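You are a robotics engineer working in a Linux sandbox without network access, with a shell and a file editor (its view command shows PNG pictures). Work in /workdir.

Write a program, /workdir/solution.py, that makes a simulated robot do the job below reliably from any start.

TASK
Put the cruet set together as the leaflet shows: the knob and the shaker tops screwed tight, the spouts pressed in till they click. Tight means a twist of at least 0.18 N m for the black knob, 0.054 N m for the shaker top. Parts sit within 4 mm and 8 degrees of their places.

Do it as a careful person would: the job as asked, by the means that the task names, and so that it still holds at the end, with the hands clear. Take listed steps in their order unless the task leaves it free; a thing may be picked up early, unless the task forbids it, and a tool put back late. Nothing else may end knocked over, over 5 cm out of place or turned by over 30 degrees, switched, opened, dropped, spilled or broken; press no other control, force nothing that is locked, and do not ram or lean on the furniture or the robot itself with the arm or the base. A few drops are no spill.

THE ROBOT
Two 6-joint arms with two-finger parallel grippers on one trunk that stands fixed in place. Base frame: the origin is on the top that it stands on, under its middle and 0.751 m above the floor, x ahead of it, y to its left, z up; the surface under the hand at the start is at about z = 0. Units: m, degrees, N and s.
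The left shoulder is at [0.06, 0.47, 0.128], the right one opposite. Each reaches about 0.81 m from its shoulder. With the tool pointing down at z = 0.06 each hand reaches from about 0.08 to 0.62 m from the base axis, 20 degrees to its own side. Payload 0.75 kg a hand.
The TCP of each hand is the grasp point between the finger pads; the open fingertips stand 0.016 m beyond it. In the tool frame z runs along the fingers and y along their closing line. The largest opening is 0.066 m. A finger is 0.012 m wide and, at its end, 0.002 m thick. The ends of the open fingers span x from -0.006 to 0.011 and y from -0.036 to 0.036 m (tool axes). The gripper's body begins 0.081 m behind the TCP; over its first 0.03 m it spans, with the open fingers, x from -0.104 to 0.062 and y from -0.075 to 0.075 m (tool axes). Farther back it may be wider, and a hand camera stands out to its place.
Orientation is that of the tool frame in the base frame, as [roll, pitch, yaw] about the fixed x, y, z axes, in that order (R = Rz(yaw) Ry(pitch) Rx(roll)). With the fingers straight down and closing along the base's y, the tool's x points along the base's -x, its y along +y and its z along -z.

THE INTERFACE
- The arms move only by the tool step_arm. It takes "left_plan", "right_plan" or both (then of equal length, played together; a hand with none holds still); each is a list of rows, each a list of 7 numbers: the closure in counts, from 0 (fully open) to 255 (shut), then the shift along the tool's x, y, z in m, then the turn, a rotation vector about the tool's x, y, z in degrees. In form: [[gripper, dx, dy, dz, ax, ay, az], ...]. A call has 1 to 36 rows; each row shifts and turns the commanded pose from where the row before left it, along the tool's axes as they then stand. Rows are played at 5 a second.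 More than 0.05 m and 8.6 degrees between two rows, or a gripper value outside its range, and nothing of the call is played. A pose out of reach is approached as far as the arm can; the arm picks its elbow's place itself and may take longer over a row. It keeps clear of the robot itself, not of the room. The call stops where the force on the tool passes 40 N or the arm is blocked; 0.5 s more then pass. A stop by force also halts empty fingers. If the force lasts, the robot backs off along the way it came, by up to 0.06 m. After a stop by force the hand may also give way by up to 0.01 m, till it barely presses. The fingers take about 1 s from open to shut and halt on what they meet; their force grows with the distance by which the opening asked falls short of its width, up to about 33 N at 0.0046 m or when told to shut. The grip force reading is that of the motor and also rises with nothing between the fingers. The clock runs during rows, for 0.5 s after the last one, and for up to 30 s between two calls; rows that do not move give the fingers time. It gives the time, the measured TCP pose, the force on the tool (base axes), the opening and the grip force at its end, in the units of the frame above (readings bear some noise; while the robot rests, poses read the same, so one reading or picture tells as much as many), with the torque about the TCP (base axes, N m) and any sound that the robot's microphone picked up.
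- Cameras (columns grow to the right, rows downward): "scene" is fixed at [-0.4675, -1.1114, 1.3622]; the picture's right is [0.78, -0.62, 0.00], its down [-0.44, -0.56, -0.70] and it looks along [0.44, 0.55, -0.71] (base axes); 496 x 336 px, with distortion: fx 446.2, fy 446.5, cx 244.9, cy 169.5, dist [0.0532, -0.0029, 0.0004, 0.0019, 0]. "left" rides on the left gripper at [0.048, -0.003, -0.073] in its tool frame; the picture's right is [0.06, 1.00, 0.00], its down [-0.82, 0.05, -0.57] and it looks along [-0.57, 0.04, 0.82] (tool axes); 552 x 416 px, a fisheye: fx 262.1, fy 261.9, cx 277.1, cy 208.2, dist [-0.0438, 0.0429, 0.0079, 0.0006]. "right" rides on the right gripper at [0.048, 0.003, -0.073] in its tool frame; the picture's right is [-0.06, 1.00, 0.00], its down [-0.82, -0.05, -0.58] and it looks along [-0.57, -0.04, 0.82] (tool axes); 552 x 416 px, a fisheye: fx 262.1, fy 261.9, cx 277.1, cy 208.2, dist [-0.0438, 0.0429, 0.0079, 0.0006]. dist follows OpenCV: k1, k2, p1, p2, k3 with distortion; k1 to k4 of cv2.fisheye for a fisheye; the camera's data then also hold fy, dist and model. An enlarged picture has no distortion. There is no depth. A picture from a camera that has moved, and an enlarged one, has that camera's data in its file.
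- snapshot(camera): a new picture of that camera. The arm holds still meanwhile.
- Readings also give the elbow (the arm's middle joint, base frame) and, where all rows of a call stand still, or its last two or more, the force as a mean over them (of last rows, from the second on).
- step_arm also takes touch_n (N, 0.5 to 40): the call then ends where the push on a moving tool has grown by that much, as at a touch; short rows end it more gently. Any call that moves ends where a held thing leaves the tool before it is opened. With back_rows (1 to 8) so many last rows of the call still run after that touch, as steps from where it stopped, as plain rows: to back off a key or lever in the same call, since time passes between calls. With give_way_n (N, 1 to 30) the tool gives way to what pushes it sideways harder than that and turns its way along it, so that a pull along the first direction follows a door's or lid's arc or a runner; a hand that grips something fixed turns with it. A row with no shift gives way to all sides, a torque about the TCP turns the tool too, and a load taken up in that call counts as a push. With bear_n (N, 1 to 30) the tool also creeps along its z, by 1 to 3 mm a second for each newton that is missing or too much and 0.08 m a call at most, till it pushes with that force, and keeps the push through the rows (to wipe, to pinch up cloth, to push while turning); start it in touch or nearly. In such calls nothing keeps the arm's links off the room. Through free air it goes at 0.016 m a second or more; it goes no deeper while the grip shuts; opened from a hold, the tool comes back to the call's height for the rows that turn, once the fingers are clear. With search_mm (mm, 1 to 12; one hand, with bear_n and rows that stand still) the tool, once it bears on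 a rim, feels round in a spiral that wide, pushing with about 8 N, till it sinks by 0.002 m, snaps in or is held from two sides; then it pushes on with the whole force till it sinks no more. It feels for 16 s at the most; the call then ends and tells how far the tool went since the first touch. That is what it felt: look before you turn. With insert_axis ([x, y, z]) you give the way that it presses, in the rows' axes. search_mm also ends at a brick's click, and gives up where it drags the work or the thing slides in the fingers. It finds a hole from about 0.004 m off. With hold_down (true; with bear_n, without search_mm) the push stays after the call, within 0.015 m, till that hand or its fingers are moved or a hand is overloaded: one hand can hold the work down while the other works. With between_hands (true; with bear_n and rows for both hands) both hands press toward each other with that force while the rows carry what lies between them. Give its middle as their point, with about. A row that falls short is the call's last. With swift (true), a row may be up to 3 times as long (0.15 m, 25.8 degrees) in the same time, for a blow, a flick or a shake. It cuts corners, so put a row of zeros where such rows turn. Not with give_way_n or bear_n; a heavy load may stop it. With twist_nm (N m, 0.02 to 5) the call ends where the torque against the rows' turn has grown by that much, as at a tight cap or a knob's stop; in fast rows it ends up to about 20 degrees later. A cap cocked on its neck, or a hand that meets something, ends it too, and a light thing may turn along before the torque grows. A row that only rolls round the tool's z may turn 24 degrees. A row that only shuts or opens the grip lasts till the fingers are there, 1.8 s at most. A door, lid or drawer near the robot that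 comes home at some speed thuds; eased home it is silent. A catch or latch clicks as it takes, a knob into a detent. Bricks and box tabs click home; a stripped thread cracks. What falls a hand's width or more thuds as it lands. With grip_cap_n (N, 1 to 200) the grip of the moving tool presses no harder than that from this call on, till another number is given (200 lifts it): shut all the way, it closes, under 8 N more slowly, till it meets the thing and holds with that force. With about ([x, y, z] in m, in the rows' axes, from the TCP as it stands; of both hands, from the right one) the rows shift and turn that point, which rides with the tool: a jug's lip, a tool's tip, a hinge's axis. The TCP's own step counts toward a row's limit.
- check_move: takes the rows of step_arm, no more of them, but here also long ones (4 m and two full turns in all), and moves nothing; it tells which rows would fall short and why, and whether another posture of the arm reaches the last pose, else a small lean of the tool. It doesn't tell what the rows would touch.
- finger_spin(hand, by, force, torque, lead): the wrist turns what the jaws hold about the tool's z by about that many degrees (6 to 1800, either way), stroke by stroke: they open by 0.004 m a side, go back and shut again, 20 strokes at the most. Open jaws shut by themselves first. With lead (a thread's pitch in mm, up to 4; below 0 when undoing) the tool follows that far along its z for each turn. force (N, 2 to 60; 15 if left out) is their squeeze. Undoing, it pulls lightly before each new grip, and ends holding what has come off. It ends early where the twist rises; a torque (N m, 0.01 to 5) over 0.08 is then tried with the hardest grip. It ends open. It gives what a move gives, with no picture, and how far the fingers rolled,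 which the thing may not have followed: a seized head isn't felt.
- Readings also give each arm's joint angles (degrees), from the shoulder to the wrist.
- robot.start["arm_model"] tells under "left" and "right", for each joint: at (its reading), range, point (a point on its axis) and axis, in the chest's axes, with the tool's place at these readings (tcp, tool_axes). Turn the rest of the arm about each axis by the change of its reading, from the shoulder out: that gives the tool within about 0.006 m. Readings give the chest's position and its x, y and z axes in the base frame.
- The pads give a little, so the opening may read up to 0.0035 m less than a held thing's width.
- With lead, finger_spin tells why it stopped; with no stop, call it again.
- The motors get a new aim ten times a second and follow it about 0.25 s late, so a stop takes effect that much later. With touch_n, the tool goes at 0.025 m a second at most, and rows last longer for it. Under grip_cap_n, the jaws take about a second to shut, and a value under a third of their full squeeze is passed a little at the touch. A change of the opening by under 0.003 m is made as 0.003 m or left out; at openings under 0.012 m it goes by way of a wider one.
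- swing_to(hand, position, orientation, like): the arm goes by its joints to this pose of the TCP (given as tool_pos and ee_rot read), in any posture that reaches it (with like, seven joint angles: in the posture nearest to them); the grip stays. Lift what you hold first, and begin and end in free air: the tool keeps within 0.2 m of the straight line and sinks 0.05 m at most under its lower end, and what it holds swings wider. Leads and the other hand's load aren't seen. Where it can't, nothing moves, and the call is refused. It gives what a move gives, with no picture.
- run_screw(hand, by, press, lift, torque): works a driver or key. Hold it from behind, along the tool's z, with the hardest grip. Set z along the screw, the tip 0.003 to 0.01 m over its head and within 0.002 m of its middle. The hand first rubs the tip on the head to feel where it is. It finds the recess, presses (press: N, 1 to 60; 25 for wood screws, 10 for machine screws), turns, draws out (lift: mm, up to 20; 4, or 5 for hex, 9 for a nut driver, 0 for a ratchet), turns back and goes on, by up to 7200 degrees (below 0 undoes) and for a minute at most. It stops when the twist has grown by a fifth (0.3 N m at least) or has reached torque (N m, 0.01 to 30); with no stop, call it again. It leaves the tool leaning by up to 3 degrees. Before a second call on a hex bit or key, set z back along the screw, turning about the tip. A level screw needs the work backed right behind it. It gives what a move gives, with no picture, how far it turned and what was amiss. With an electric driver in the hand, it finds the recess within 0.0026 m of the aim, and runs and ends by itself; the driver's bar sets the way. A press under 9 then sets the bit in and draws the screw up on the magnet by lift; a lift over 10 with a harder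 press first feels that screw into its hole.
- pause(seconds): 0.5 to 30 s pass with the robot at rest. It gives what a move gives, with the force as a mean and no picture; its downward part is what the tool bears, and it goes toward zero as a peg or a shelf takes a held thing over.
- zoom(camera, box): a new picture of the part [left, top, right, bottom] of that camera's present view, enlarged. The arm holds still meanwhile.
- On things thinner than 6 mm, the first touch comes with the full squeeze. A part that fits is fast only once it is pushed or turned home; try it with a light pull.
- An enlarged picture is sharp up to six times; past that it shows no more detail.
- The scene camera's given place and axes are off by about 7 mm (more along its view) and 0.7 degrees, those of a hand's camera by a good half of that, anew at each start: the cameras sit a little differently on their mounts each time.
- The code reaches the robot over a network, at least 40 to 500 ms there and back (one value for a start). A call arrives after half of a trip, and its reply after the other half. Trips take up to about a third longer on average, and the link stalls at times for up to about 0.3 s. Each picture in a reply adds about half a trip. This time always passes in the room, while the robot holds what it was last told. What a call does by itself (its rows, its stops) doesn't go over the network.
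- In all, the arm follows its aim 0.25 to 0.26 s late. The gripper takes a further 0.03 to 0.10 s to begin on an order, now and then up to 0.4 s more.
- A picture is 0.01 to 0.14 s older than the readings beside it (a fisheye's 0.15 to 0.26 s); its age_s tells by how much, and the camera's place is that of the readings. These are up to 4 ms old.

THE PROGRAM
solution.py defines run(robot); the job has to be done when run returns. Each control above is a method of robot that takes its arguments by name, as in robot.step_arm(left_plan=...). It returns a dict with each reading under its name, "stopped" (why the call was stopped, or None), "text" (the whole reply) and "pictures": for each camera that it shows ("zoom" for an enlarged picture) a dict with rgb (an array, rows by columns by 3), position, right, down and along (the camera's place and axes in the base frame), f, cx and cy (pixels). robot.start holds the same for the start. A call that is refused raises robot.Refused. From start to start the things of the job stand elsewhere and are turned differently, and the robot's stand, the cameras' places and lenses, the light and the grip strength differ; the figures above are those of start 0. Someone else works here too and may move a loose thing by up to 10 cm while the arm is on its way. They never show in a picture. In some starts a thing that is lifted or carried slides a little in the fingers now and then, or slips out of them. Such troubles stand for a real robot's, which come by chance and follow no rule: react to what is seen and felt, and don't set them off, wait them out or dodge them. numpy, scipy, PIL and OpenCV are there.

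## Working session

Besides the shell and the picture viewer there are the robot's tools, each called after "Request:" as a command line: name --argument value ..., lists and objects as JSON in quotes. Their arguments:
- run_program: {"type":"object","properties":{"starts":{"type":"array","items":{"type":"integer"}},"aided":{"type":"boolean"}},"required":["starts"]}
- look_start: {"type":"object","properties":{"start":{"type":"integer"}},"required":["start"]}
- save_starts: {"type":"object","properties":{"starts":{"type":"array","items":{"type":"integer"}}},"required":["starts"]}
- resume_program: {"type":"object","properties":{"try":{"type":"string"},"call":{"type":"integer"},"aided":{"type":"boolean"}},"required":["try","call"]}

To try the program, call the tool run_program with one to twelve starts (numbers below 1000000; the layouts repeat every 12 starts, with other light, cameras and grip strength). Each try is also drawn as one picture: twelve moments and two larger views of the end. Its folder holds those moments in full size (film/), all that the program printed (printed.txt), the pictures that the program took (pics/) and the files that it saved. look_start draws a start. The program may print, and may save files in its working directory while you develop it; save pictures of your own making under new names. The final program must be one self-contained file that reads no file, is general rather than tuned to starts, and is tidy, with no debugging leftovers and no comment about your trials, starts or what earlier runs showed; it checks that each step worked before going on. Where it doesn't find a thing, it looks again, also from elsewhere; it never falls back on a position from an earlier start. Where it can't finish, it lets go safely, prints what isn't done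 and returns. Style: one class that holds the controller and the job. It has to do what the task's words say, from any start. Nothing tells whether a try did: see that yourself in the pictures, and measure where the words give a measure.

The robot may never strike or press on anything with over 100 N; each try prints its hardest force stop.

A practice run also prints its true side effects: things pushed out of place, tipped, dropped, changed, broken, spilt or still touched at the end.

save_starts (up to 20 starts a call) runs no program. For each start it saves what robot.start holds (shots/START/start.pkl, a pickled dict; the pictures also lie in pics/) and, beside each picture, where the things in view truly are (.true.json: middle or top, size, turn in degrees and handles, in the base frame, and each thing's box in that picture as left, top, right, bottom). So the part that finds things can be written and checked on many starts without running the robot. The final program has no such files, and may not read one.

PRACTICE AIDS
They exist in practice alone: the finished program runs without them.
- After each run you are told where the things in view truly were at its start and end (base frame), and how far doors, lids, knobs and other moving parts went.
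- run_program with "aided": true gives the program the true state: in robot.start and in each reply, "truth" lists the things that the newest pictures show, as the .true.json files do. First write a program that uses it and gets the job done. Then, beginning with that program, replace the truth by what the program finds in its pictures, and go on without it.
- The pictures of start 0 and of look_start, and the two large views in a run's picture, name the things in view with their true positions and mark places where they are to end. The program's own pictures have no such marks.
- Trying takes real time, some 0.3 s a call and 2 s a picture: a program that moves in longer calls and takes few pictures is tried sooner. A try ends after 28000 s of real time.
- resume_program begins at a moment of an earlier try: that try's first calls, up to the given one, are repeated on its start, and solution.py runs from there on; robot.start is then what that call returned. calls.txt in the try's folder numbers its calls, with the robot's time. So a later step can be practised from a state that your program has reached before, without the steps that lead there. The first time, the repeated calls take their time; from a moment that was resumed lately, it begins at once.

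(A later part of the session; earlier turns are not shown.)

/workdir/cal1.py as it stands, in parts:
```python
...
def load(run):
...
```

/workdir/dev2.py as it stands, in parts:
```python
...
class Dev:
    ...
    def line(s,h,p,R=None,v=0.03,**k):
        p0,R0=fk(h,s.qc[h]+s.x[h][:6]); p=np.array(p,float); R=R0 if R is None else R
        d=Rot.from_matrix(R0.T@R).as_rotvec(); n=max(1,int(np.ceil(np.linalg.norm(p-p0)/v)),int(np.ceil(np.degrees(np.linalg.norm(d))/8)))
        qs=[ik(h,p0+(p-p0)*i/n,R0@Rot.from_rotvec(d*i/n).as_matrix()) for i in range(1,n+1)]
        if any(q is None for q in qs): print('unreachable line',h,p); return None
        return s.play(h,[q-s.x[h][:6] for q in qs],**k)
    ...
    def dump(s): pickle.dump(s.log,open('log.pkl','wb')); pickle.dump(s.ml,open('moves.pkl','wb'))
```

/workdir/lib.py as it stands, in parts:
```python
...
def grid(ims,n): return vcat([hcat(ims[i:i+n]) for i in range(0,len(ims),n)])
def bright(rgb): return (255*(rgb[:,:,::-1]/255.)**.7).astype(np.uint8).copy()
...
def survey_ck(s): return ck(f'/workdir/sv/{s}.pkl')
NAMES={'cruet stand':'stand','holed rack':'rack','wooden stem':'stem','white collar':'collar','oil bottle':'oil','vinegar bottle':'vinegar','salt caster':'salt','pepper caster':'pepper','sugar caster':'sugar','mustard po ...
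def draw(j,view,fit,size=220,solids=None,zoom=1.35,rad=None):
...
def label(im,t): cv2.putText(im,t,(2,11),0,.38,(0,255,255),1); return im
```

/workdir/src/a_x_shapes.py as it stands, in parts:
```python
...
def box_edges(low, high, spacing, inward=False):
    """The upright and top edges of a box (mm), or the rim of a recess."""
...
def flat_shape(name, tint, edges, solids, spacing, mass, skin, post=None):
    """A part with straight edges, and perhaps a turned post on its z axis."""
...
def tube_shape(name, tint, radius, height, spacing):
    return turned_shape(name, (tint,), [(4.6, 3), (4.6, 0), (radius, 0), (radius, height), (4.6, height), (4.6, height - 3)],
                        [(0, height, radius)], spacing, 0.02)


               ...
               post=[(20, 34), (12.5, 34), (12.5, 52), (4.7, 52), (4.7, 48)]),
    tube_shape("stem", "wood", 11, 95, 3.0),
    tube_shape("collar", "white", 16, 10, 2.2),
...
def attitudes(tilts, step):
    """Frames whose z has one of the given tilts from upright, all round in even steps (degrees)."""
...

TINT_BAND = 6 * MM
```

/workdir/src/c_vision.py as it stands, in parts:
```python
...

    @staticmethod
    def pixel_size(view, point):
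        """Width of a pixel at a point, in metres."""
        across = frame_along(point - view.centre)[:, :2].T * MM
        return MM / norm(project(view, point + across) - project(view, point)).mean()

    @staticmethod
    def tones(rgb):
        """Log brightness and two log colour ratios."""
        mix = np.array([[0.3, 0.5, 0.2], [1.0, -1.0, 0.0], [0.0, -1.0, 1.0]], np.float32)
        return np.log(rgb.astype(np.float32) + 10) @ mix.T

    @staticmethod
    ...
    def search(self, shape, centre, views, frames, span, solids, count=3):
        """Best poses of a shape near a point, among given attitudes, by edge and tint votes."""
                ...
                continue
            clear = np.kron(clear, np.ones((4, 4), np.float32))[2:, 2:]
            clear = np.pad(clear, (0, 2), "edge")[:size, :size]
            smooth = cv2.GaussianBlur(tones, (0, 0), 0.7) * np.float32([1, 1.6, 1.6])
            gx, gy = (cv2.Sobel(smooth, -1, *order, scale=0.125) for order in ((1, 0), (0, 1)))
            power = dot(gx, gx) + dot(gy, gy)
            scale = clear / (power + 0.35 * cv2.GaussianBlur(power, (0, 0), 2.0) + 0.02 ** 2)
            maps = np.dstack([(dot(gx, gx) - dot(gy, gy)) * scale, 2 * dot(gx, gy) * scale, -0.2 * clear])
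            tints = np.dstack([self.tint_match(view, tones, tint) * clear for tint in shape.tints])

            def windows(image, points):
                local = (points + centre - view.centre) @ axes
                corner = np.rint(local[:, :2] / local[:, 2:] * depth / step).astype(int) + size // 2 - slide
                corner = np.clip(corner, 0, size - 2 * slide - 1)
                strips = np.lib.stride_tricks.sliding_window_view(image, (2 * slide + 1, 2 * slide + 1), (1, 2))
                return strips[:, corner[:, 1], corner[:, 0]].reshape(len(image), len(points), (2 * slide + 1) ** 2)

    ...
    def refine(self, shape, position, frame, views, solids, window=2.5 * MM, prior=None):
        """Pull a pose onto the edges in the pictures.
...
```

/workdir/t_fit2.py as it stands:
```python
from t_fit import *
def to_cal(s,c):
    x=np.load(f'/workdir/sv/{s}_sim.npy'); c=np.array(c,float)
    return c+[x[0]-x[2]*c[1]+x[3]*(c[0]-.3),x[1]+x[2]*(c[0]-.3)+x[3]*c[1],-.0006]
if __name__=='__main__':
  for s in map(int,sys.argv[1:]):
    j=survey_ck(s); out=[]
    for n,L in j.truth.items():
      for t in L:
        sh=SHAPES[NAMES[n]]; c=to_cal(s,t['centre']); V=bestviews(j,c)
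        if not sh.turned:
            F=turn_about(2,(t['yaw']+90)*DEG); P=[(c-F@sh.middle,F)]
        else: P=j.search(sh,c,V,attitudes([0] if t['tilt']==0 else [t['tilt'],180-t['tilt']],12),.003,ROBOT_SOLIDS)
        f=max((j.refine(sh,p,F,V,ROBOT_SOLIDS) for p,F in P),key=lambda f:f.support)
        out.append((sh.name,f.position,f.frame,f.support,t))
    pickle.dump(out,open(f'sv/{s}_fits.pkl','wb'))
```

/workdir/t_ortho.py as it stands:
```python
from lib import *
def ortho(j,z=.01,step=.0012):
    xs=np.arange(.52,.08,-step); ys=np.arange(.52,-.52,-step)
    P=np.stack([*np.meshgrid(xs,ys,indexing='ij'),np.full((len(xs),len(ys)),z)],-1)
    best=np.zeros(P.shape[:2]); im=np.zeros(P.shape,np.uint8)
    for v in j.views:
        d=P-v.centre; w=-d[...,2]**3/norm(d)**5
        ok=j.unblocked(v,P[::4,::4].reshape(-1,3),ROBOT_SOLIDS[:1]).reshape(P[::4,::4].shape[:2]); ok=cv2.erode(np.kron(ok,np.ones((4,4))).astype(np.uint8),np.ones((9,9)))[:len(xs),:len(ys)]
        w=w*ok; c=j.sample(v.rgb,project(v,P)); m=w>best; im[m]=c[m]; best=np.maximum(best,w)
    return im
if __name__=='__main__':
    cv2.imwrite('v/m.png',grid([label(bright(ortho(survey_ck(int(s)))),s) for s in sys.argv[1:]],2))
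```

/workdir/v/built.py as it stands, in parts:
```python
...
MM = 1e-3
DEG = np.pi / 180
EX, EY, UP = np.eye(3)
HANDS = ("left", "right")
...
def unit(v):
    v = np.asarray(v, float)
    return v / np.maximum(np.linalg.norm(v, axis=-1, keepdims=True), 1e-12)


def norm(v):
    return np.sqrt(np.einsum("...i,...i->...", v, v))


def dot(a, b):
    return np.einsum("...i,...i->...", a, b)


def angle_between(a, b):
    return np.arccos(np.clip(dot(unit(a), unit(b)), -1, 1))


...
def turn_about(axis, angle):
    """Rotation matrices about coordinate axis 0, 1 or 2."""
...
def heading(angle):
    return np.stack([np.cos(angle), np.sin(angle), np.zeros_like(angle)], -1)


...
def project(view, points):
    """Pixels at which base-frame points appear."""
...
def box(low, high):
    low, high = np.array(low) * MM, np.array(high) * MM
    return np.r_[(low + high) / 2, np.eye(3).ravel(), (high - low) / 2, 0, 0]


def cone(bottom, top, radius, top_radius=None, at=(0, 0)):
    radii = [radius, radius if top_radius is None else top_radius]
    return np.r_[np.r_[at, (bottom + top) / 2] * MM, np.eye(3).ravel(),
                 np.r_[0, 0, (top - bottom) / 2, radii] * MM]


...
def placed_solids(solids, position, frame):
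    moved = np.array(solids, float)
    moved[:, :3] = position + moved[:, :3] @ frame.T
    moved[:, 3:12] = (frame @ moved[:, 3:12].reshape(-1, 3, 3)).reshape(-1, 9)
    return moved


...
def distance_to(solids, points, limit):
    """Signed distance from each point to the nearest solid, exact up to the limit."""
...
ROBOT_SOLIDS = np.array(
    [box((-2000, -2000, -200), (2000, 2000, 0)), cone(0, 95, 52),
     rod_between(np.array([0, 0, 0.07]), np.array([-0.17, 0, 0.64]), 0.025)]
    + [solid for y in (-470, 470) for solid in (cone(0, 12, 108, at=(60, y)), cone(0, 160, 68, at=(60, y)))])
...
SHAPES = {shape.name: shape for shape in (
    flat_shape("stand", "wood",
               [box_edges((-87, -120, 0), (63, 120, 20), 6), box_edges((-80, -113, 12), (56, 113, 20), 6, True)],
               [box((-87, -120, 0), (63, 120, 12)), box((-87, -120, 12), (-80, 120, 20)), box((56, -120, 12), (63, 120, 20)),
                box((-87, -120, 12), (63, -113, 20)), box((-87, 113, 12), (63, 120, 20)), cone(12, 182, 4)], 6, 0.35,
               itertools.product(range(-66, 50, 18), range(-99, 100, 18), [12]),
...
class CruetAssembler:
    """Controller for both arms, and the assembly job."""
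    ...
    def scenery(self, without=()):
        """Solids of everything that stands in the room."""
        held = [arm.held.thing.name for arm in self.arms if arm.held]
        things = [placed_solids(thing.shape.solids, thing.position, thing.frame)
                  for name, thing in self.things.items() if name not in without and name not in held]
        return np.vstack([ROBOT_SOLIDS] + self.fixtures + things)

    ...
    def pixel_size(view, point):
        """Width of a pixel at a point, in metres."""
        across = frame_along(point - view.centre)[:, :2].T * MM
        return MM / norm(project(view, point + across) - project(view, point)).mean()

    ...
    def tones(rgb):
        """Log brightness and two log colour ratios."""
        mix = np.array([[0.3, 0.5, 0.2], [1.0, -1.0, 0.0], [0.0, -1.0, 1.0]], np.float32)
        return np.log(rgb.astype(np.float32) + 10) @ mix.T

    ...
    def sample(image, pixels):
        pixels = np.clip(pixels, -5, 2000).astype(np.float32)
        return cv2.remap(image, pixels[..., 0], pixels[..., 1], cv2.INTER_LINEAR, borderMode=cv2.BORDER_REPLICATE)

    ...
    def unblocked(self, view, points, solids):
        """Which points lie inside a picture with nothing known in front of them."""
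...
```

View /workdir/v/m.png

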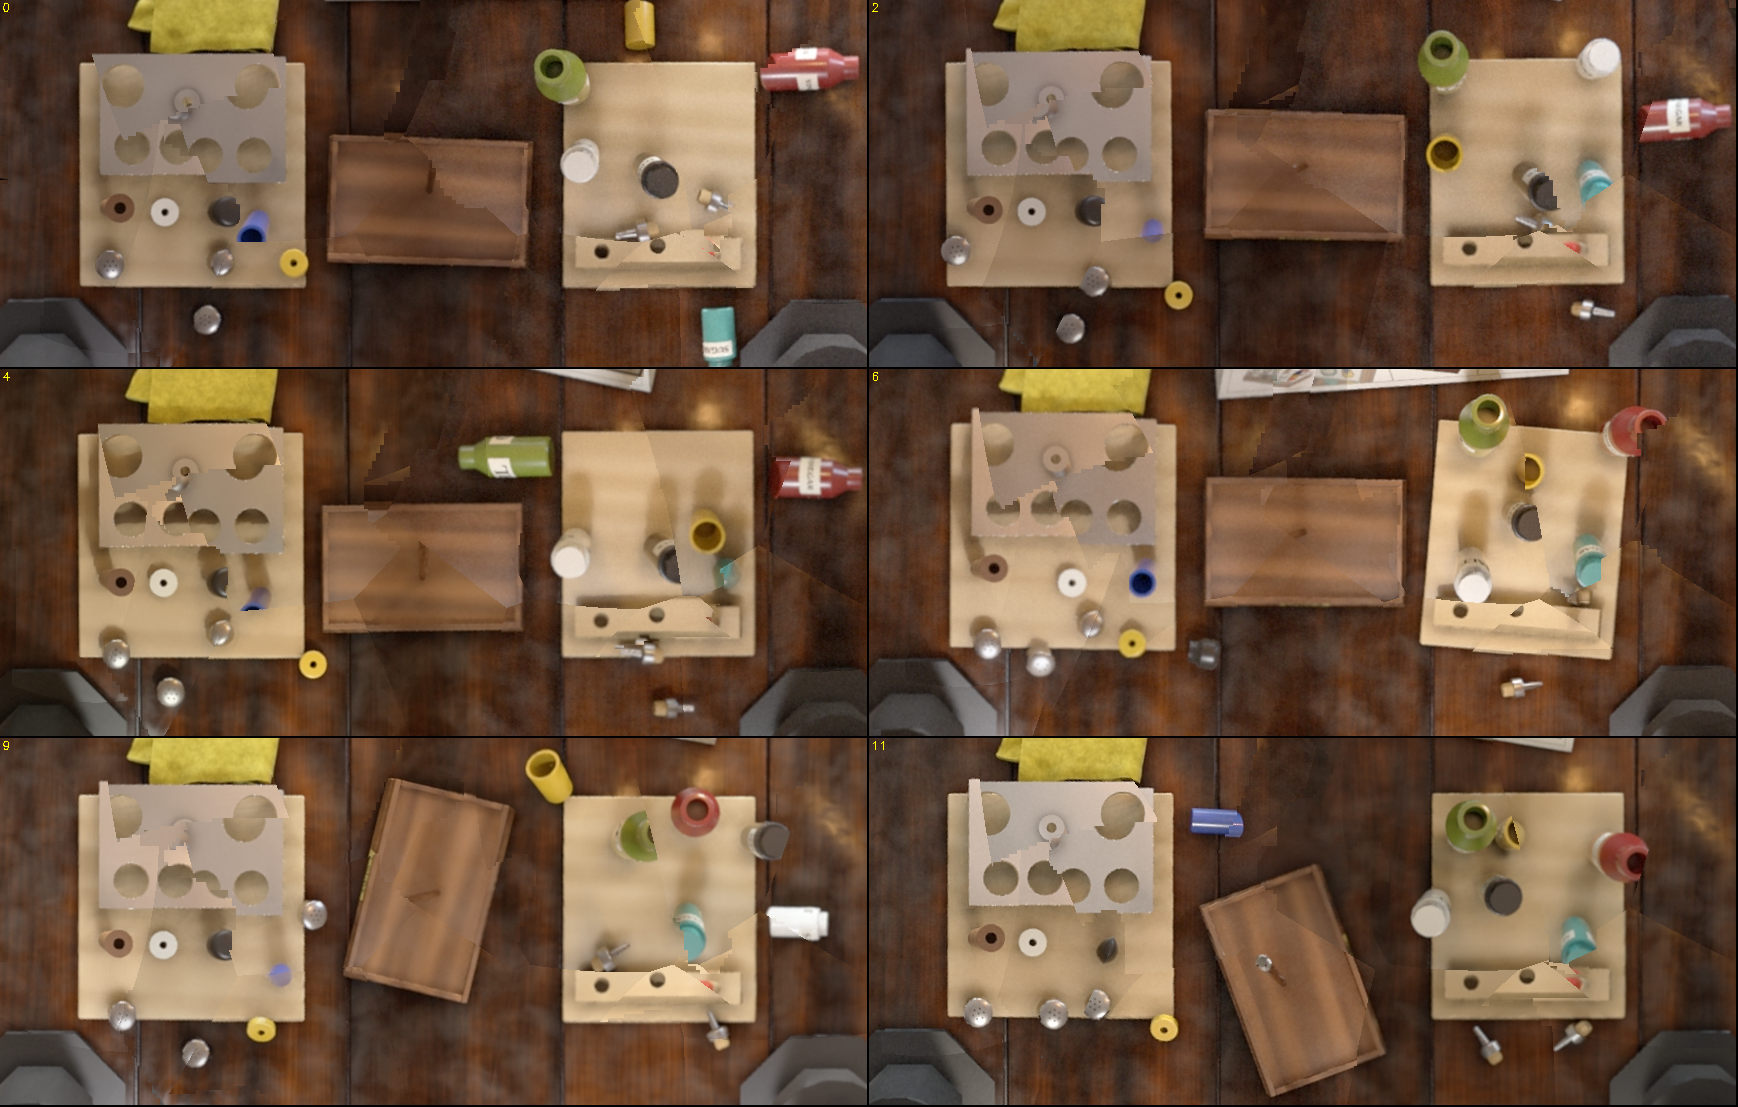

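```bash
cd /workdir && cat > t_col.py <<'EOF'
from t_fit import *
rows=[]
for s in range(12):
    j=survey_ck(s); fits=pickle.load(open(f'sv/{s}_fits.pkl','rb'))
    solids=np.vstack([ROBOT_SOLIDS]+[placed_solids(SHAPES[f[0]].solids,f[1],f[2]) for f in fits])
    T=[j.tones(v.rgb) for v in j.views]
    # reference per camera
    ref={}
    for a in j.arms:
        t=np.vstack([t[::4,::4].reshape(-1,3) for t,v in zip(T,j.views) if v.arm is a]); t=t[t[:,0]>np.percentile(t[:,0],80)]
        ref[a.name]=np.median(t,0)
    print(s,ref)
    B=np.array([(x,y,.01) for x in np.arange(.19,.44,.02) for y in np.r_[np.arange(.17,.42,.02),np.arange(-.37,-.17,.02)]])
    Tb=np.array([(x,y,.0) for x in np.arange(.1,.5,.03) for y in (-.13,.13,.47,-.44)])
    for v,t in zip(j.views,T):
        for nm,P in (('board',B),('table',Tb)):
            ok=j.unblocked(v,P+[0,0,.002],solids)
            if ok.sum()>5: rows.append((s,v.arm.name,nm,j.sample(t,project(v,P[ok])[None])[0],ref[v.arm.name]))
        for f in fits:
            sh=SHAPES[f[0]]; P=f[1]+sh.skin[:,:3]@f[2].T; Nn=sh.skin[:,3:6]@f[2].T
            if j.pixel_size(v,f[1])>.0016: continue
            ok=(dot(unit(v.centre-P),Nn)>.45); ok[ok]=j.unblocked(v,P[ok]+Nn[ok]*.001,solids)
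            for k,tn in enumerate(sh.tints):
                m=ok&(sh.skin[:,7]==k)
                if m.sum()>1: rows.append((s,v.arm.name,f[0]+':'+tn,j.sample(t,project(v,P[m])[None])[0],ref[v.arm.name]))
pickle.dump(rows,open('v/col.pkl','wb'))
for nm in sorted({r[2] for r in rows}):
    X=np.vstack([r[3]-r[4] for r in rows if r[2]==nm]); 
    M=[np.median(np.vstack([r[3]-r[4] for r in rows if r[2]==nm and r[0]==s and r[1]==h]),0) for s in range(12) for h in HANDS if any(r[2]==nm and r[0]==s and r[1]==h for r in rows)]
    print('%-15s'%nm,'med',np.median(X,0),'q20',np.percentile(X,20,0),'q80',np.percentile(X,80,0),'between',np.std(M,0))
EOF
timeout 500 python3 t_col.py
```

```text
0 {'left': array([ 4.8 ,  0.15, -0.13], dtype=float32), 'right': array([ 5.07,  0.14, -0.1 ], dtype=float32)}
1 {'left': array([ 4.95,  0.16, -0.18], dtype=float32), 'right': array([ 4.87,  0.09, -0.1 ], dtype=float32)}
2 {'left': array([ 4.76,  0.17, -0.14], dtype=float32), 'right': array([ 5.01,  0.11, -0.11], dtype=float32)}
3 {'left': array([ 4.91,  0.18, -0.2 ], dtype=float32), 'right': array([ 4.98,  0.11, -0.11], dtype=float32)}
4 {'left': array([ 4.94,  0.2 , -0.3 ], dtype=float32), 'right': array([ 4.98,  0.14, -0.16], dtype=float32)}
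5 {'left': array([ 4.76,  0.2 , -0.27], dtype=float32), 'right': array([ 5.12,  0.15, -0.16], dtype=float32)}
6 {'left': array([ 5.08,  0.17, -0.2 ], dtype=float32), 'right': array([ 5.11,  0.15, -0.15], dtype=float32)}
7 {'left': array([ 4.91,  0.21, -0.23], dtype=float32), 'right': array([ 4.92,  0.19, -0.19], dtype=float32)}
8 {'left': array([ 5.01,  0.18, -0.22], dtype=float32), 'right': array([ 5.15,  0.16, -0.14], dtype=float32)}
9 {'left': array([ 5.09,  0.14, -0.16], dtype=float32), 'right': array([ 5.12,  0.12, -0.13], dtype=float32)}
10 {'left': array([ 4.9 ,  0.18, -0.14], dtype=float32), 'right': array([ 5.01,  0.15, -0.13], dtype=float32)}
11 {'left': array([ 5.03,  0.13, -0.14], dtype=float32), 'right': array([ 4.9 ,  0.09, -0.13], dtype=float32)}
board           med [-0.12  0.07 -0.17] q20 [-0.36  0.03 -0.23] q80 [ 0.04  0.11 -0.07] between [0.02 0.02 0.04]
collar:white    med [ 0.32 -0.09  0.11] q20 [ 0.24 -0.11  0.03] q80 [ 0.37 -0.06  0.13] between [0.04 0.02 0.05]
dipper:scarlet  med [-0.6   0.89 -0.2 ] q20 [-0.82  0.44 -0.29] q80 [-0.41  1.02 -0.11] between [0.04 0.04 0.02]
knob:black      med [-1.15  0.02  0.05] q20 [-1.31 -0.03 -0.03] q80 [-0.96  0.07  0.11] between [0.21 0.02 0.04]
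lid:yellow      med [-0.04  0.08 -0.78] q20 [-0.19  0.05 -0.96] q80 [ 0.07  0.12 -0.49] between [0.28 0.06 0.06]
liner:blue      med [-0.67 -0.2   0.69] q20 [-0.94 -0.31  0.48] q80 [-0.46 -0.06  0.82] between [0.11 0.08 0.09]
oil:green       med [-0.51 -0.13 -0.62] q20 [-0.79 -0.17 -0.78] q80 [-0.3  -0.07 -0.3 ] between [0.25 0.03 0.08]
pepper:black    med [-0.99  0.07 -0.06] q20 [-1.2   0.01 -0.18] q80 [-0.72  0.13  0.01] between [0.09 0.04 0.05]
pot:yellow      med [-0.37  0.15 -0.88] q20 [-0.73  0.12 -1.07] q80 [-0.1   0.21 -0.69] between [0.2  0.03 0.12]
rack:steel      med [-0.07  0.02  0.02] q20 [-0.25 -0.02 -0.03] q80 [0.15 0.06 0.06] between [0.08 0.02 0.02]
salt:white      med [ 0.25 -0.06  0.06] q20 [-0.01 -0.09  0.01] q80 [ 0.39 -0.02  0.1 ] between [0.1  0.03 0.04]
spout:cork      med [-0.37  0.14 -0.28] q20 [-0.74  0.1  -0.36] q80 [-0.15  0.19 -0.2 ] between [0.22 0.04 0.08]
spout:metal     med [-0.33  0.02  0.01] q20 [-0.6  -0.05 -0.09] q80 [-0.02  0.08  0.08] between [0.15 0.04 0.07]
stand:wood      med [-0.69  0.3  -0.26] q20 [-0.84  0.25 -0.34] q80 [-0.55  0.34 -0.18] between [0.07 0.04 0.06]
stem:wood       med [-0.72  0.27 -0.26] q20 [-0.9   0.23 -0.35] q80 [-0.62  0.33 -0.16] between [0.05 0.02 0.04]
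sugar:teal      med [-0.28 -0.51  0.02] q20 [-0.61 -0.65 -0.04] q80 [-0.12 -0.28  0.06] between [0.16 0.14 0.07]
table           med [-1.28  0.33 -0.18] q20 [-1.46  0.22 -0.29] q80 [-1.07  0.44 -0.07] between [0.05 0.04 0.05]
vinegar:red     med [-0.81  0.63 -0.01] q20 [-1.12  0.15 -0.13] q80 [-0.19  0.83  0.07] between [0.16 0.06 0.05]
```

```bash
cd /workdir && cat > t_o2.py <<'EOF'
from t_ortho import *
def ortho2(j,x0,x1,y0,y1,z,step=.0005,skip=0):
    xs=np.arange(x1,x0,-step); ys=np.arange(y1,y0,-step)
    P=np.stack([*np.meshgrid(xs,ys,indexing='ij'),np.full((len(xs),len(ys)),z)],-1)
    S=[];W=[]
    for v in j.views:
        d=P-v.centre; w=1/norm(d)**2*(-d[...,2]/norm(d))
        ok=j.unblocked(v,P[::8,::8].reshape(-1,3),ROBOT_SOLIDS[:1]).reshape(P[::8,::8].shape[:2]); ok=cv2.erode(np.kron(ok,np.ones((8,8))).astype(np.uint8),np.ones((17,17)))[:len(xs),:len(ys)]
        S.append(j.sample(v.rgb,project(v,P))); W.append((w*ok)**2)
    S=np.array(S,float);W=np.array(W)
    im=bright((S*W[...,None]).sum(0)/(W.sum(0)[...,None]+1e-9))
    for x in np.arange(np.ceil(x0/.02)*.02,x1,.02): r=int((x1-x)/step); cv2.line(im,(0,r),(8,r),(0,255,255)); cv2.putText(im,'%d'%round(x*1e3),(9,r+4),0,.35,(0,255,255))
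    for y in np.arange(np.ceil(y0/.02)*.02,y1,.02): c=int((y1-y)/step); cv2.line(im,(c,0),(c,8),(0,255,255)); cv2.putText(im,'%d'%round(y*1e3),(c-14,20),0,.35,(0,255,255))
    return im
if __name__=='__main__':
    j=survey_ck(8)
    cv2.imwrite('v/m.png',grid([ortho2(j,.16,.47,.13,.45,.01),ortho2(j,.16,.47,-.42,-.13,.01),ortho2(j,.16,.47,-.42,-.13,.028)],3))
    print(np.load('sv/8_sim.npy'), j.truth['mustard dipper'],j.truth['pouring spout'], survey_ck(7).truth['pouring spout'], survey_ck(6).truth['mustard dipper'])
EOF
timeout 300 python3 t_o2.py; python3 - <<'EOF'
import pickle,numpy as np,cv2,sys
sys.path.insert(0,'/workdir')
from lib import *
ims=[label(bright(pickle.load(open(f'/workdir/shots/{s}/start.pkl','rb'))['pictures']['scene']['rgb']),str(s)) for s in (6,8)]
cv2.imwrite('/workdir/v/n.png',cv2.resize(grid(ims,2),None,fx=1.5,fy=1.5))
EOF
```

```text
[ 0.  0. -0.  0.] [{'name': 'mustard dipper', 'centre': [0.219, -0.34, 0.05], 'size': [0.015, 0.015, 0.044], 'yaw': -90.0, 'tilt': 0, 'foot_top_z': [0.028, 0.072]}] [{'name': 'pouring spout', 'centre': [0.257, -0.267, 0.022], 'size': [0.025, 0.025, 0.048], 'yaw': 108.0, 'tilt': 91, 'foot_top_z': [0.009, 0.035]}, {'name': 'pouring spout', 'centre': [0.182, -0.286, 0.022], 'size': [0.025, 0.025, 0.048], 'yaw': -110.0, 'tilt': 91, 'foot_top_z': [0.009, 0.035]}] [{'name': 'pouring spout', 'centre': [0.219, -0.2, 0.038], 'size': [0.025, 0.025, 0.048], 'yaw': -90.0, 'tilt': 0, 'foot_top_z': [0.014, 0.062]}, {'name': 'pouring spout', 'centre': [0.161, -0.247, 0.016], 'size': [0.025, 0.025, 0.048], 'yaw': -90.0, 'tilt': 64, 'foot_top_z': [-0.009, 0.042]}] [{'name': 'mustard dipper', 'centre': [0.214, -0.327, 0.05], 'size': [0.015, 0.015, 0.044], 'yaw': -94.0, 'tilt': 0, 'foot_top_z': [0.028, 0.072]}]
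```

View /workdir/v/m.png

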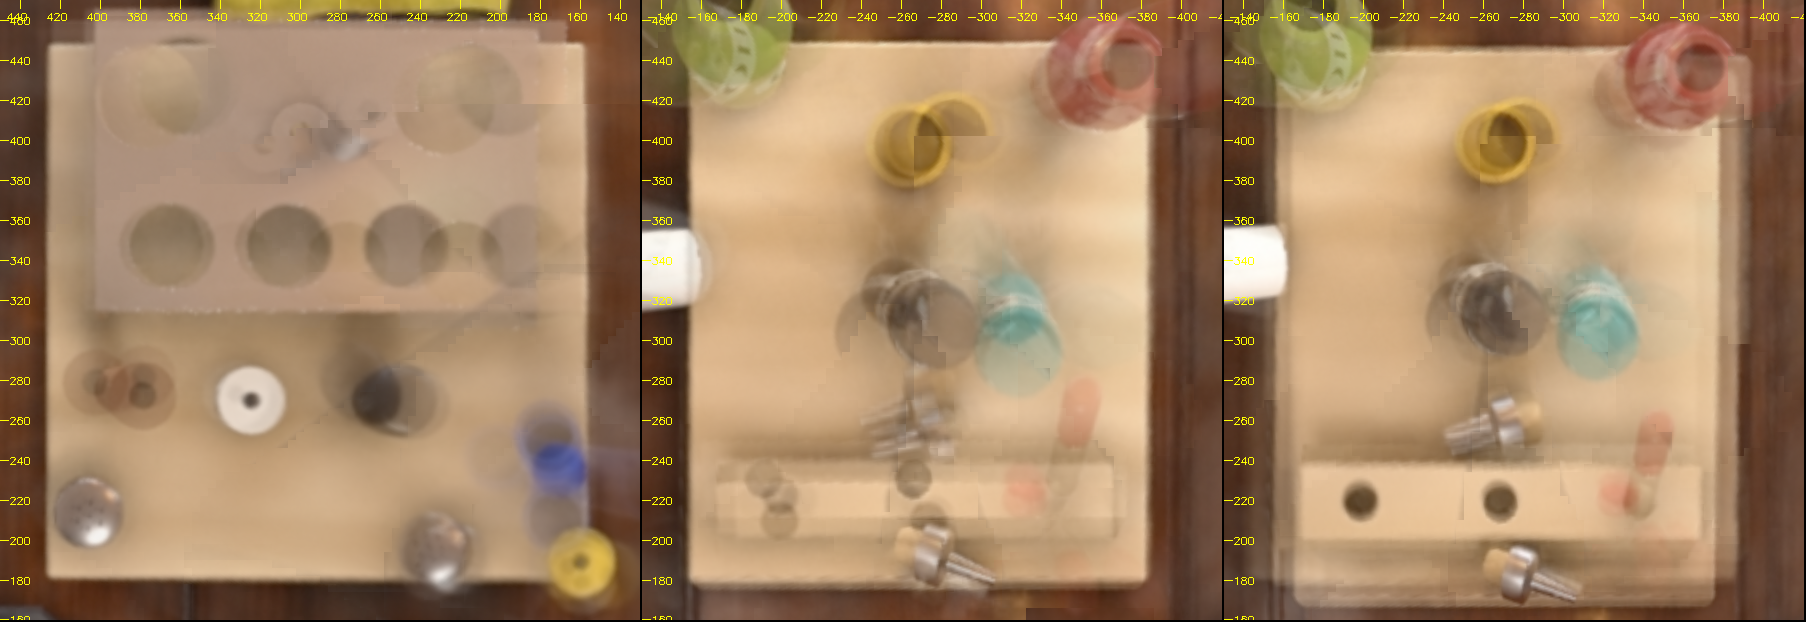

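View /workdir/v/n.png

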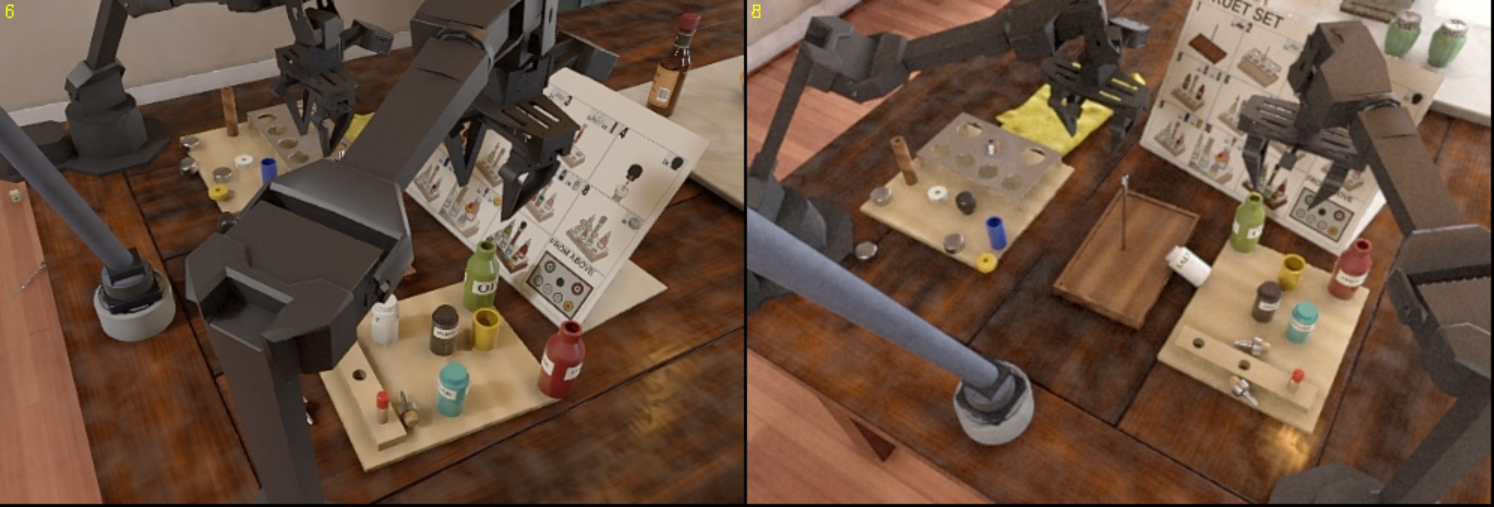

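```bash
cd /workdir && python3 - <<'EOF'
p='src/a_x_shapes.py'; s=open(p).read()
s=s.replace('''    tube_shape("stem"''','''    flat_shape("left board", "board", [box_edges((-134, -134, 0), (134, 134, 10), 9)],
               [box((-134, -134, 0), (134, 134, 10))], 9, 0, itertools.product(range(-121, 122, 27), range(-121, 122, 27), [10])),
    flat_shape("right board", "board",
               [box_edges((-135, -114, 0), (135, 114, 10), 9), box_edges((-114, -100, 10), (-76, 100, 28), 9)],
               [box((-135, -114, 0), (135, 114, 10)), box((-114, -100, 10), (-76, 100, 28)), cone(28, 52, 6, at=(-95, -70))],
               9, 0, itertools.product(range(-121, 122, 27), range(-100, 101, 25), [10])),
    tube_shape("stem"''')
s=s.replace('''TINT_BAND = 6 * MM
''','''TINT_BAND = 6 * MM
# Log brightness, log red/green and log blue/green against the scene's light parts: means, then spreads.
TINTS = {name: np.float32(row).reshape(2, 3) for name, row in {
    "white": (0.25, -0.07, 0.08, 0.22, 0.06, 0.08), "black": (-1.1, 0.04, 0.0, 0.3, 0.07, 0.1),
    "steel": (-0.07, 0.02, 0.02, 0.25, 0.06, 0.07), "metal": (-0.3, 0.02, 0.01, 0.42, 0.08, 0.1),
    "cork": (-0.35, 0.14, -0.28, 0.3, 0.06, 0.1), "wood": (-0.69, 0.29, -0.26, 0.18, 0.06, 0.1),
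    "green": (-0.5, -0.14, -0.65, 0.35, 0.08, 0.22), "red": (-0.9, 0.7, 0.0, 0.35, 0.2, 0.12),
    "scarlet": (-0.6, 0.92, -0.2, 0.3, 0.2, 0.12), "teal": (-0.3, -0.53, 0.02, 0.35, 0.18, 0.1),
    "yellow": (-0.25, 0.12, -0.88, 0.4, 0.08, 0.22), "blue": (-0.67, -0.2, 0.69, 0.35, 0.16, 0.22),
    "board": (-0.12, 0.07, -0.17, 0.28, 0.05, 0.09), "table": (-1.28, 0.33, -0.18, 0.27, 0.13, 0.13)}.items()}
# Everything on the table, the big and plain-to-see things first.
INVENTORY = ("stand", "rack", "oil", "vinegar", "sugar", "salt", "pot", "liner", "left board", "right board", "pepper",
             "stem", "lid", "collar", "knob", "dipper", "spout 1", "spout 2", "top 1", "top 2", "top 3")


def shape_of(name):
    return SHAPES[name.rstrip(" 123")]
''')
open(p,'w').write(s)
p='src/c_vision.py'; s=open(p).read()
s=s.replace('''    @staticmethod
    def sample(''','''    @staticmethod
    def tint_match(view, tones, tint):
        """How much more pixels look like a tint than like the table or the boards, from 0 to 1."""
        def likeness(name):
            offset = (tones - view.arm.light - TINTS[name][0]) / TINTS[name][1]
            return 1 / (1 + dot(offset, offset) / 8) ** 4

        own = likeness(tint)
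        return own / (own + likeness("table") + likeness("board") * (tint != "board") + 0.07)

    @staticmethod
    def sample(''')
s=s.replace('tints = np.dstack([self.tint_match(view, tones, tint) * clear for tint in shape.tints])','tints = np.dstack([(self.tint_match(view, tones, tint) - 0.3) * clear for tint in shape.tints])')
open(p,'w').write(s)
EOF
cat > src/c_where.py <<'EOF'

    # ------------------------------------------------------------------ finding things

    def measure_light(self, views):
        for arm in self.arms:
            tones = np.vstack([self.tones(view.rgb[::4, ::4]).reshape(-1, 3) for view in views if view.arm is arm])
            arm.light = np.median(tones[tones[:, 0] > np.percentile(tones[:, 0], 80)], 0)

    def best_views(self, views, centre, solids, count, radius=0.015):
        """The nearest pictures that show a place, from different sides if possible."""
        points = centre + radius * np.vstack([heading(np.arange(5) * 0.4 * np.pi), UP])
        worth = np.array([self.unblocked(view, points, solids).mean() ** 2 / norm(centre - view.centre) for view in views])
        sights, chosen = unit([view.centre - centre for view in views]), []
        while len(chosen) < count and worth.max() > 0.2:
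            best = worth.argmax()
            chosen.append(views[best])
            worth *= 1 - 0.5 * np.exp(-(angle_between(sights, sights[best]) / (25 * DEG)) ** 2)
            worth[best] = 0
        return chosen

    def tint_share(self, thing, views, solids):
        """How well the pictures show a shape's colours where its surface should be."""
        skin = thing.shape.skin
        points, normals = thing.position + skin[:, :3] @ thing.frame.T, skin[:, 3:6] @ thing.frame.T
        matched, area = 0.0, 1e-9
        for view in views:
            facing = dot(unit(view.centre - points), normals)
            shown = facing > 0.25
            shown[shown] = self.unblocked(view, points[shown], solids)
            if shown.any():
                tones = self.tones(self.sample(view.rgb, project(view, points[shown])[None])[0])
                match = np.choose(skin[shown, 7].astype(int), [self.tint_match(view, tones, tint) for tint in thing.shape.tints])
                matched += match @ (facing * skin[:, 6])[shown]
                area += facing[shown] @ skin[shown, 6]
        return matched / area

    def table_grid(self, views):
        """A grid over the table, with the colour that each picture shows at each point."""
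        points = np.stack(np.meshgrid(np.arange(0.04, 0.56, GRID_STEP), np.arange(-0.58, 0.58, GRID_STEP),
                                      GRID_LEVELS, indexing="ij"), -1)
        seen = []
        for view in views:
            coarse = points[1::3, 1::3, 1:2]
            clear = self.unblocked(view, coarse.reshape(-1, 3), ROBOT_SOLIDS[1:]).reshape(coarse.shape[:3])
            clear = np.pad(np.kron(clear, np.ones((3, 3, 1), np.float32)), ((0, 2), (0, 2), (0, 0)))
            weight = ndimage.minimum_filter(clear, (3, 3, 1))[:len(points), :points.shape[1]]
            weight = np.float32(weight / norm(points - view.centre) ** 2 * (norm(points - view.centre) < 0.6))
            pixels = project(view, points).reshape(len(points), -1, 2)
            seen.append((view, weight, self.sample(view.rgb, pixels).reshape(points.shape)[weight > 0]))
        return Record(points=points, seen=seen, votes={})

    def proposals(self, shape, grid, count):
        """Places at which a patch of a shape's colour and size shows from all sides."""
        tint = shape.tints[-1]
        if tint not in grid.votes:
            total, weights = np.zeros((2,) + grid.points.shape[:3], np.float32)
            for view, weight, colours in grid.seen:
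                total[weight > 0] += weight[weight > 0] * self.tint_match(view, self.tones(colours), tint)
                weights += weight
            grid.votes[tint] = total / (weights + 12)
        votes = grid.votes[tint].copy()
        votes[distance_to(self.scenery(("left board", "right board")), grid.points, 0.004) < 0.002] *= shape.turned < 1
        size = shape.solids[:, 15:].max() if shape.turned else shape.reach * 0.6
        blur = np.array([size, size, 0]) / GRID_STEP
        score = ndimage.gaussian_filter(votes, 0.5 * blur) - 0.8 * shape.turned * ndimage.gaussian_filter(votes, 1.8 * blur)
        heights = np.array([shape.middle[2], size] if shape.turned else [shape.skin[0, 2]]) + 0.005
        levels = abs(GRID_LEVELS[:, None] - heights).argmin(0)
        score, points, places = score[:, :, levels], grid.points[:, :, levels], []
        for _ in range(count):
            best = np.unravel_index(score.argmax(), score.shape)
            if score[best] < 0.04:
                break
            places.append(np.r_[points[best][:2], (heights[best[2]] if shape.turned else shape.middle[2])])
            score[norm(points[..., :2] - places[-1][:2]) < max(0.8 * size, 0.012)] = 0
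        return places

    def fit_near(self, shape, centre, views, solids, frames, span):
        """The best fit of a shape near a point; its merit tells how sure the pictures make it."""
        views = self.best_views(views, centre, solids, 5 if shape.turned else 7, 0.5 * shape.reach)
        fits = [self.refine(shape, position, frame, views, solids, 1.1 * shape.spacing)
                for position, frame in self.search(shape, centre, views, frames, span, solids)] if views else []
        for fit in fits:
            fit.tint = self.tint_share(fit, views, solids)
            fit.merit = fit.support * np.sqrt(fit.tint) * min(1.0, fit.sightings / 2) ** 0.5
        return max(fits, key=lambda fit: fit.merit, default=None)

    def find_things(self, names, views):
        """Look for things anywhere in the given pictures."""
        grid = self.table_grid(views)
        for name in names:
            self.things.pop(name, None)
        for name in names:
            shape, solids = shape_of(name), self.scenery()
            frames = LOOSE_ATTITUDES if shape.turned else turn_about(2, np.arange(0, 360, 4) * DEG)
            span = max(0.011, 0.4 * shape.reach)
            fits = [self.fit_near(shape, place, views, solids, frames, span) for place in self.proposals(shape, grid, 4)]
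            fits = sorted((fit for fit in fits if fit), key=lambda fit: -fit.merit)
            self.log.append((name, fits))
            if fits:
                fits[0].name = name
                self.things[name] = fits[0]
EOF
cat >> src/a_x_shapes.py <<'EOF'


LOOSE_ATTITUDES = attitudes((0, 20, 68, 90, 112, 160, 180), 16)
GRID_STEP = 0.005
GRID_LEVELS = np.array([0.012, 0.021, 0.032, 0.042, 0.056])
EOF
cat > t_inv.py <<'EOF'
from t_fit2 import *
del CruetAssembler.tint_match
from importlib import reload
EOF
sed -i '/^CruetAssembler.tint_match/d' t_fit.py
cat > t_inv.py <<'EOF'
from t_fit2 import *
for s in map(int,sys.argv[1:]):
    j=survey_ck(s); j.fixtures=[]; j.log=[]; j.measure_light(j.views); t0=time.process_time()
    j.find_things(INVENTORY,j.views); print('start',s,'cpu %.0f'%(time.process_time()-t0))
    ims=[]
    for name,fits in j.log:
        T=[t for n,L in j.truth.items() for t in L if NAMES[n]==shape_of(name).name]
        def d(f): return min([norm(f.position+f.frame@f.shape.middle-to_cal(s,t['centre'])) for t in T],default=-.001)/MM
        print('  %-11s'%name,' | '.join('%.2f (s%.2f t%.2f n%.1f) d%3.0f tilt%3.0f'%(f.merit,f.support,f.tint,f.sightings,d(f),angle_between(f.frame[:,2],UP)/DEG) for f in fits[:3]))
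        if fits: ims+=[label(draw(j,v,fits[0],150,j.scenery([name])),name) for v in j.best_views(j.views,fits[0].position+fits[0].frame@fits[0].shape.middle,j.scenery([name]),2)]
    cv2.imwrite(f'v/inv{s}.png',grid(ims,12)); pickle.dump(j.__dict__,open(f'sv/{s}_inv.pkl','wb'))
EOF
(timeout 550 python3 t_inv.py 6 > v/a.txt 2>&1 &  timeout 550 python3 t_inv.py 9 > v/b.txt 2>&1; wait; cat v/a.txt v/b.txt)
```

```text
start 6 cpu 55
  stand       0.52 (s0.65 t0.64 n6.0) d  1 tilt  0 | 0.50 (s0.63 t0.63 n5.6) d  2 tilt  0 | 0.33 (s0.44 t0.57 n5.4) d 38 tilt  1
  rack        0.27 (s0.34 t0.64 n6.4) d344 tilt  1 | 0.24 (s0.30 t0.65 n4.6) d283 tilt  1 | 0.24 (s0.32 t0.54 n6.3) d401 tilt  1
  oil         0.46 (s0.54 t0.72 n5.0) d  1 tilt  1 | 0.45 (s0.55 t0.68 n4.9) d  2 tilt  2 | 0.23 (s0.36 t0.41 n4.7) d 22 tilt111
  vinegar     0.50 (s0.66 t0.57 n4.7) d  2 tilt  0 | 0.50 (s0.66 t0.57 n4.7) d  2 tilt  0 | 0.50 (s0.66 t0.57 n4.8) d  1 tilt  0
  sugar       0.45 (s0.54 t0.71 n5.0) d  1 tilt  2 | 0.45 (s0.54 t0.71 n5.0) d  1 tilt  2 | 0.45 (s0.53 t0.71 n5.0) d  1 tilt  2
  salt        0.53 (s0.66 t0.66 n5.0) d  9 tilt179 | 0.34 (s0.41 t0.71 n4.3) d251 tilt 88 | 0.31 (s0.36 t0.74 n4.4) d353 tilt163
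  pot         0.35 (s0.40 t0.78 n4.5) d499 tilt109 | 0.30 (s0.43 t0.49 n3.7) d531 tilt155 | 0.27 (s0.40 t0.45 n4.1) d530 tilt123
  liner       0.44 (s0.49 t0.82 n5.0) d  3 tilt  1 | 0.43 (s0.48 t0.82 n5.0) d  1 tilt  2 | 0.31 (s0.42 t0.56 n4.9) d  9 tilt153
  left board  0.41 (s0.47 t0.76 n4.3) d -1 tilt  0 | 0.36 (s0.43 t0.69 n5.1) d -1 tilt  1 | 0.34 (s0.40 t0.73 n5.2) d -1 tilt  3
  right board 0.35 (s0.41 t0.73 n3.2) d -1 tilt  3 | 0.33 (s0.40 t0.71 n5.5) d -1 tilt  4 | 0.33 (s0.40 t0.70 n5.0) d -1 tilt  1
  pepper      0.41 (s0.51 t0.63 n2.6) d371 tilt 86 | 0.37 (s0.49 t0.58 n4.3) d272 tilt 98 | 0.35 (s0.45 t0.60 n4.1) d308 tilt 87
  stem        0.52 (s0.66 t0.62 n5.0) d  0 tilt  1 | 0.52 (s0.66 t0.61 n5.0) d  0 tilt179 | 0.30 (s0.38 t0.65 n4.8) d405 tilt 89
  lid         0.55 (s0.62 t0.77 n4.8) d  2 tilt 14 | 0.55 (s0.62 t0.77 n4.8) d  2 tilt 15 | 0.40 (s0.48 t0.70 n4.9) d347 tilt 31
  collar      0.59 (s0.65 t0.84 n4.6) d  0 tilt  1 | 0.41 (s0.49 t0.70 n4.8) d651 tilt 86 | 0.36 (s0.40 t0.82 n5.0) d474 tilt 82
  knob        0.44 (s0.58 t0.57 n5.0) d  1 tilt 87 | 0.40 (s0.50 t0.64 n4.6) d555 tilt 64 | 0.39 (s0.50 t0.63 n3.4) d628 tilt 83
  dipper      0.21 (s0.41 t0.27 n4.0) d 19 tilt 14 | 0.17 (s0.43 t0.17 n3.9) d 29 tilt 22 | 0.13 (s0.69 t0.17 n0.4) d246 tilt156
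  spout 1     0.52 (s0.69 t0.57 n4.7) d  1 tilt 90 | 0.36 (s0.45 t0.64 n4.9) d523 tilt 16 | 0.35 (s0.43 t0.67 n5.0) d642 tilt 22
  spout 2     0.36 (s0.45 t0.64 n4.9) d523 tilt 16 | 0.35 (s0.43 t0.67 n5.0) d642 tilt 22 | 0.34 (s0.44 t0.61 n4.9) d648 tilt 20
  top 1       0.56 (s0.67 t0.71 n4.9) d -1 tilt 26 | 0.47 (s0.55 t0.74 n4.7) d -1 tilt 67 | 0.37 (s0.43 t0.73 n4.6) d -1 tilt 67
  top 2       0.52 (s0.58 t0.81 n4.9) d -1 tilt 67 | 0.47 (s0.55 t0.74 n4.7) d -1 tilt 67 | 0.37 (s0.43 t0.73 n4.6) d -1 tilt 67
  top 3       0.50 (s0.59 t0.72 n5.0) d -1 tilt 67 | 0.47 (s0.55 t0.74 n4.7) d -1 tilt 67 | 0.37 (s0.43 t0.73 n4.6) d -1 tilt 67
start 9 cpu 56
  stand       0.52 (s0.62 t0.71 n6.1) d  2 tilt  0 | 0.50 (s0.60 t0.69 n5.6) d  2 tilt  0 | 0.37 (s0.44 t0.70 n5.9) d  8 tilt  1
  rack        0.60 (s0.69 t0.74 n5.6) d  1 tilt  1 | 0.59 (s0.69 t0.74 n5.8) d  1 tilt  1 | 0.35 (s0.45 t0.59 n6.4) d 52 tilt  1
  oil         0.44 (s0.51 t0.72 n4.7) d  2 tilt  0 | 0.19 (s0.28 t0.45 n4.9) d 30 tilt118 | 0.18 (s0.27 t0.43 n4.5) d 22 tilt110
  vinegar     0.38 (s0.55 t0.49 n4.5) d  3 tilt  2 | 0.35 (s0.50 t0.47 n4.8) d  2 tilt  2 | 0.34 (s0.50 t0.47 n4.8) d  2 tilt  2
  sugar       0.47 (s0.54 t0.73 n4.6) d  7 tilt177 | 0.42 (s0.50 t0.70 n4.4) d  2 tilt  2 | 0.41 (s0.50 t0.69 n4.6) d  7 tilt178
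  salt        0.48 (s0.54 t0.79 n4.8) d  2 tilt 90 | 0.48 (s0.53 t0.79 n4.8) d  2 tilt 90 | 0.48 (s0.53 t0.79 n4.8) d  2 tilt 90
  pot         0.49 (s0.57 t0.76 n4.9) d  3 tilt 24 | 0.49 (s0.56 t0.76 n4.9) d  4 tilt 24 | 0.42 (s0.53 t0.62 n4.6) d  9 tilt177
  liner       0.51 (s0.56 t0.82 n5.0) d  1 tilt  0 | 0.50 (s0.56 t0.82 n5.0) d  1 tilt  1 | 0.50 (s0.56 t0.82 n5.0) d  1 tilt  1
  left board  0.44 (s0.49 t0.82 n4.8) d -1 tilt  1 | 0.44 (s0.50 t0.76 n4.8) d -1 tilt  3 | 0.37 (s0.42 t0.75 n4.6) d -1 tilt  4
  right board 0.55 (s0.62 t0.81 n3.2) d -1 tilt  1 | 0.32 (s0.36 t0.77 n4.7) d -1 tilt  3 | 0.31 (s0.36 t0.77 n4.3) d -1 tilt  2
  pepper      0.33 (s0.37 t0.79 n3.0) d307 tilt 73 | 0.30 (s0.34 t0.78 n2.9) d279 tilt 78 | 0.27 (s0.31 t0.76 n3.7) d278 tilt 82
  stem        0.60 (s0.75 t0.64 n5.0) d  0 tilt  0 | 0.60 (s0.75 t0.64 n5.0) d  0 tilt  0 | 0.31 (s0.48 t0.43 n4.8) d355 tilt 90
  lid         0.59 (s0.68 t0.74 n4.8) d  1 tilt 36 | 0.59 (s0.68 t0.75 n4.9) d  1 tilt 37 | 0.41 (s0.48 t0.72 n4.9) d363 tilt 22
  collar      0.71 (s0.77 t0.85 n5.0) d  1 tilt178 | 0.46 (s0.53 t0.74 n4.8) d547 tilt120 | 0.40 (s0.46 t0.74 n5.0) d556 tilt118
  knob        0.50 (s0.62 t0.63 n5.0) d  1 tilt  4 | 0.34 (s0.39 t0.76 n4.4) d713 tilt 79 | 0.28 (s0.31 t0.77 n4.3) d754 tilt 80
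  dipper      0.20 (s0.37 t0.29 n3.4) d 17 tilt  8 | 0.17 (s0.41 t0.16 n2.5) d212 tilt 70 | 0.10 (s0.26 t0.15 n3.7) d 50 tilt 35
  spout 1     0.52 (s0.68 t0.58 n4.6) d  2 tilt 86 | 0.38 (s0.45 t0.72 n4.7) d594 tilt 22 | 0.38 (s0.46 t0.68 n4.8) d512 tilt  7
  spout 2     0.38 (s0.45 t0.72 n4.7) d594 tilt 22 | 0.38 (s0.46 t0.68 n4.8) d512 tilt  7 | 0.33 (s0.41 t0.64 n4.9) d358 tilt 20
  top 1       0.69 (s0.79 t0.76 n4.7) d -1 tilt 27 | 0.54 (s0.60 t0.81 n5.0) d -1 tilt 61 | 0.52 (s0.58 t0.81 n5.0) d -1 tilt 61
  top 2       0.54 (s0.60 t0.81 n5.0) d -1 tilt 61 | 0.52 (s0.58 t0.81 n5.0) d -1 tilt 61 | 0.48 (s0.54 t0.81 n5.0) d -1 tilt 61
  top 3       0.47 (s0.58 t0.66 n5.0) d -1 tilt 22 | 0.46 (s0.52 t0.76 n4.5) d -1 tilt 86 | 0.41 (s0.46 t0.77 n4.7) d -1 tilt 86
```

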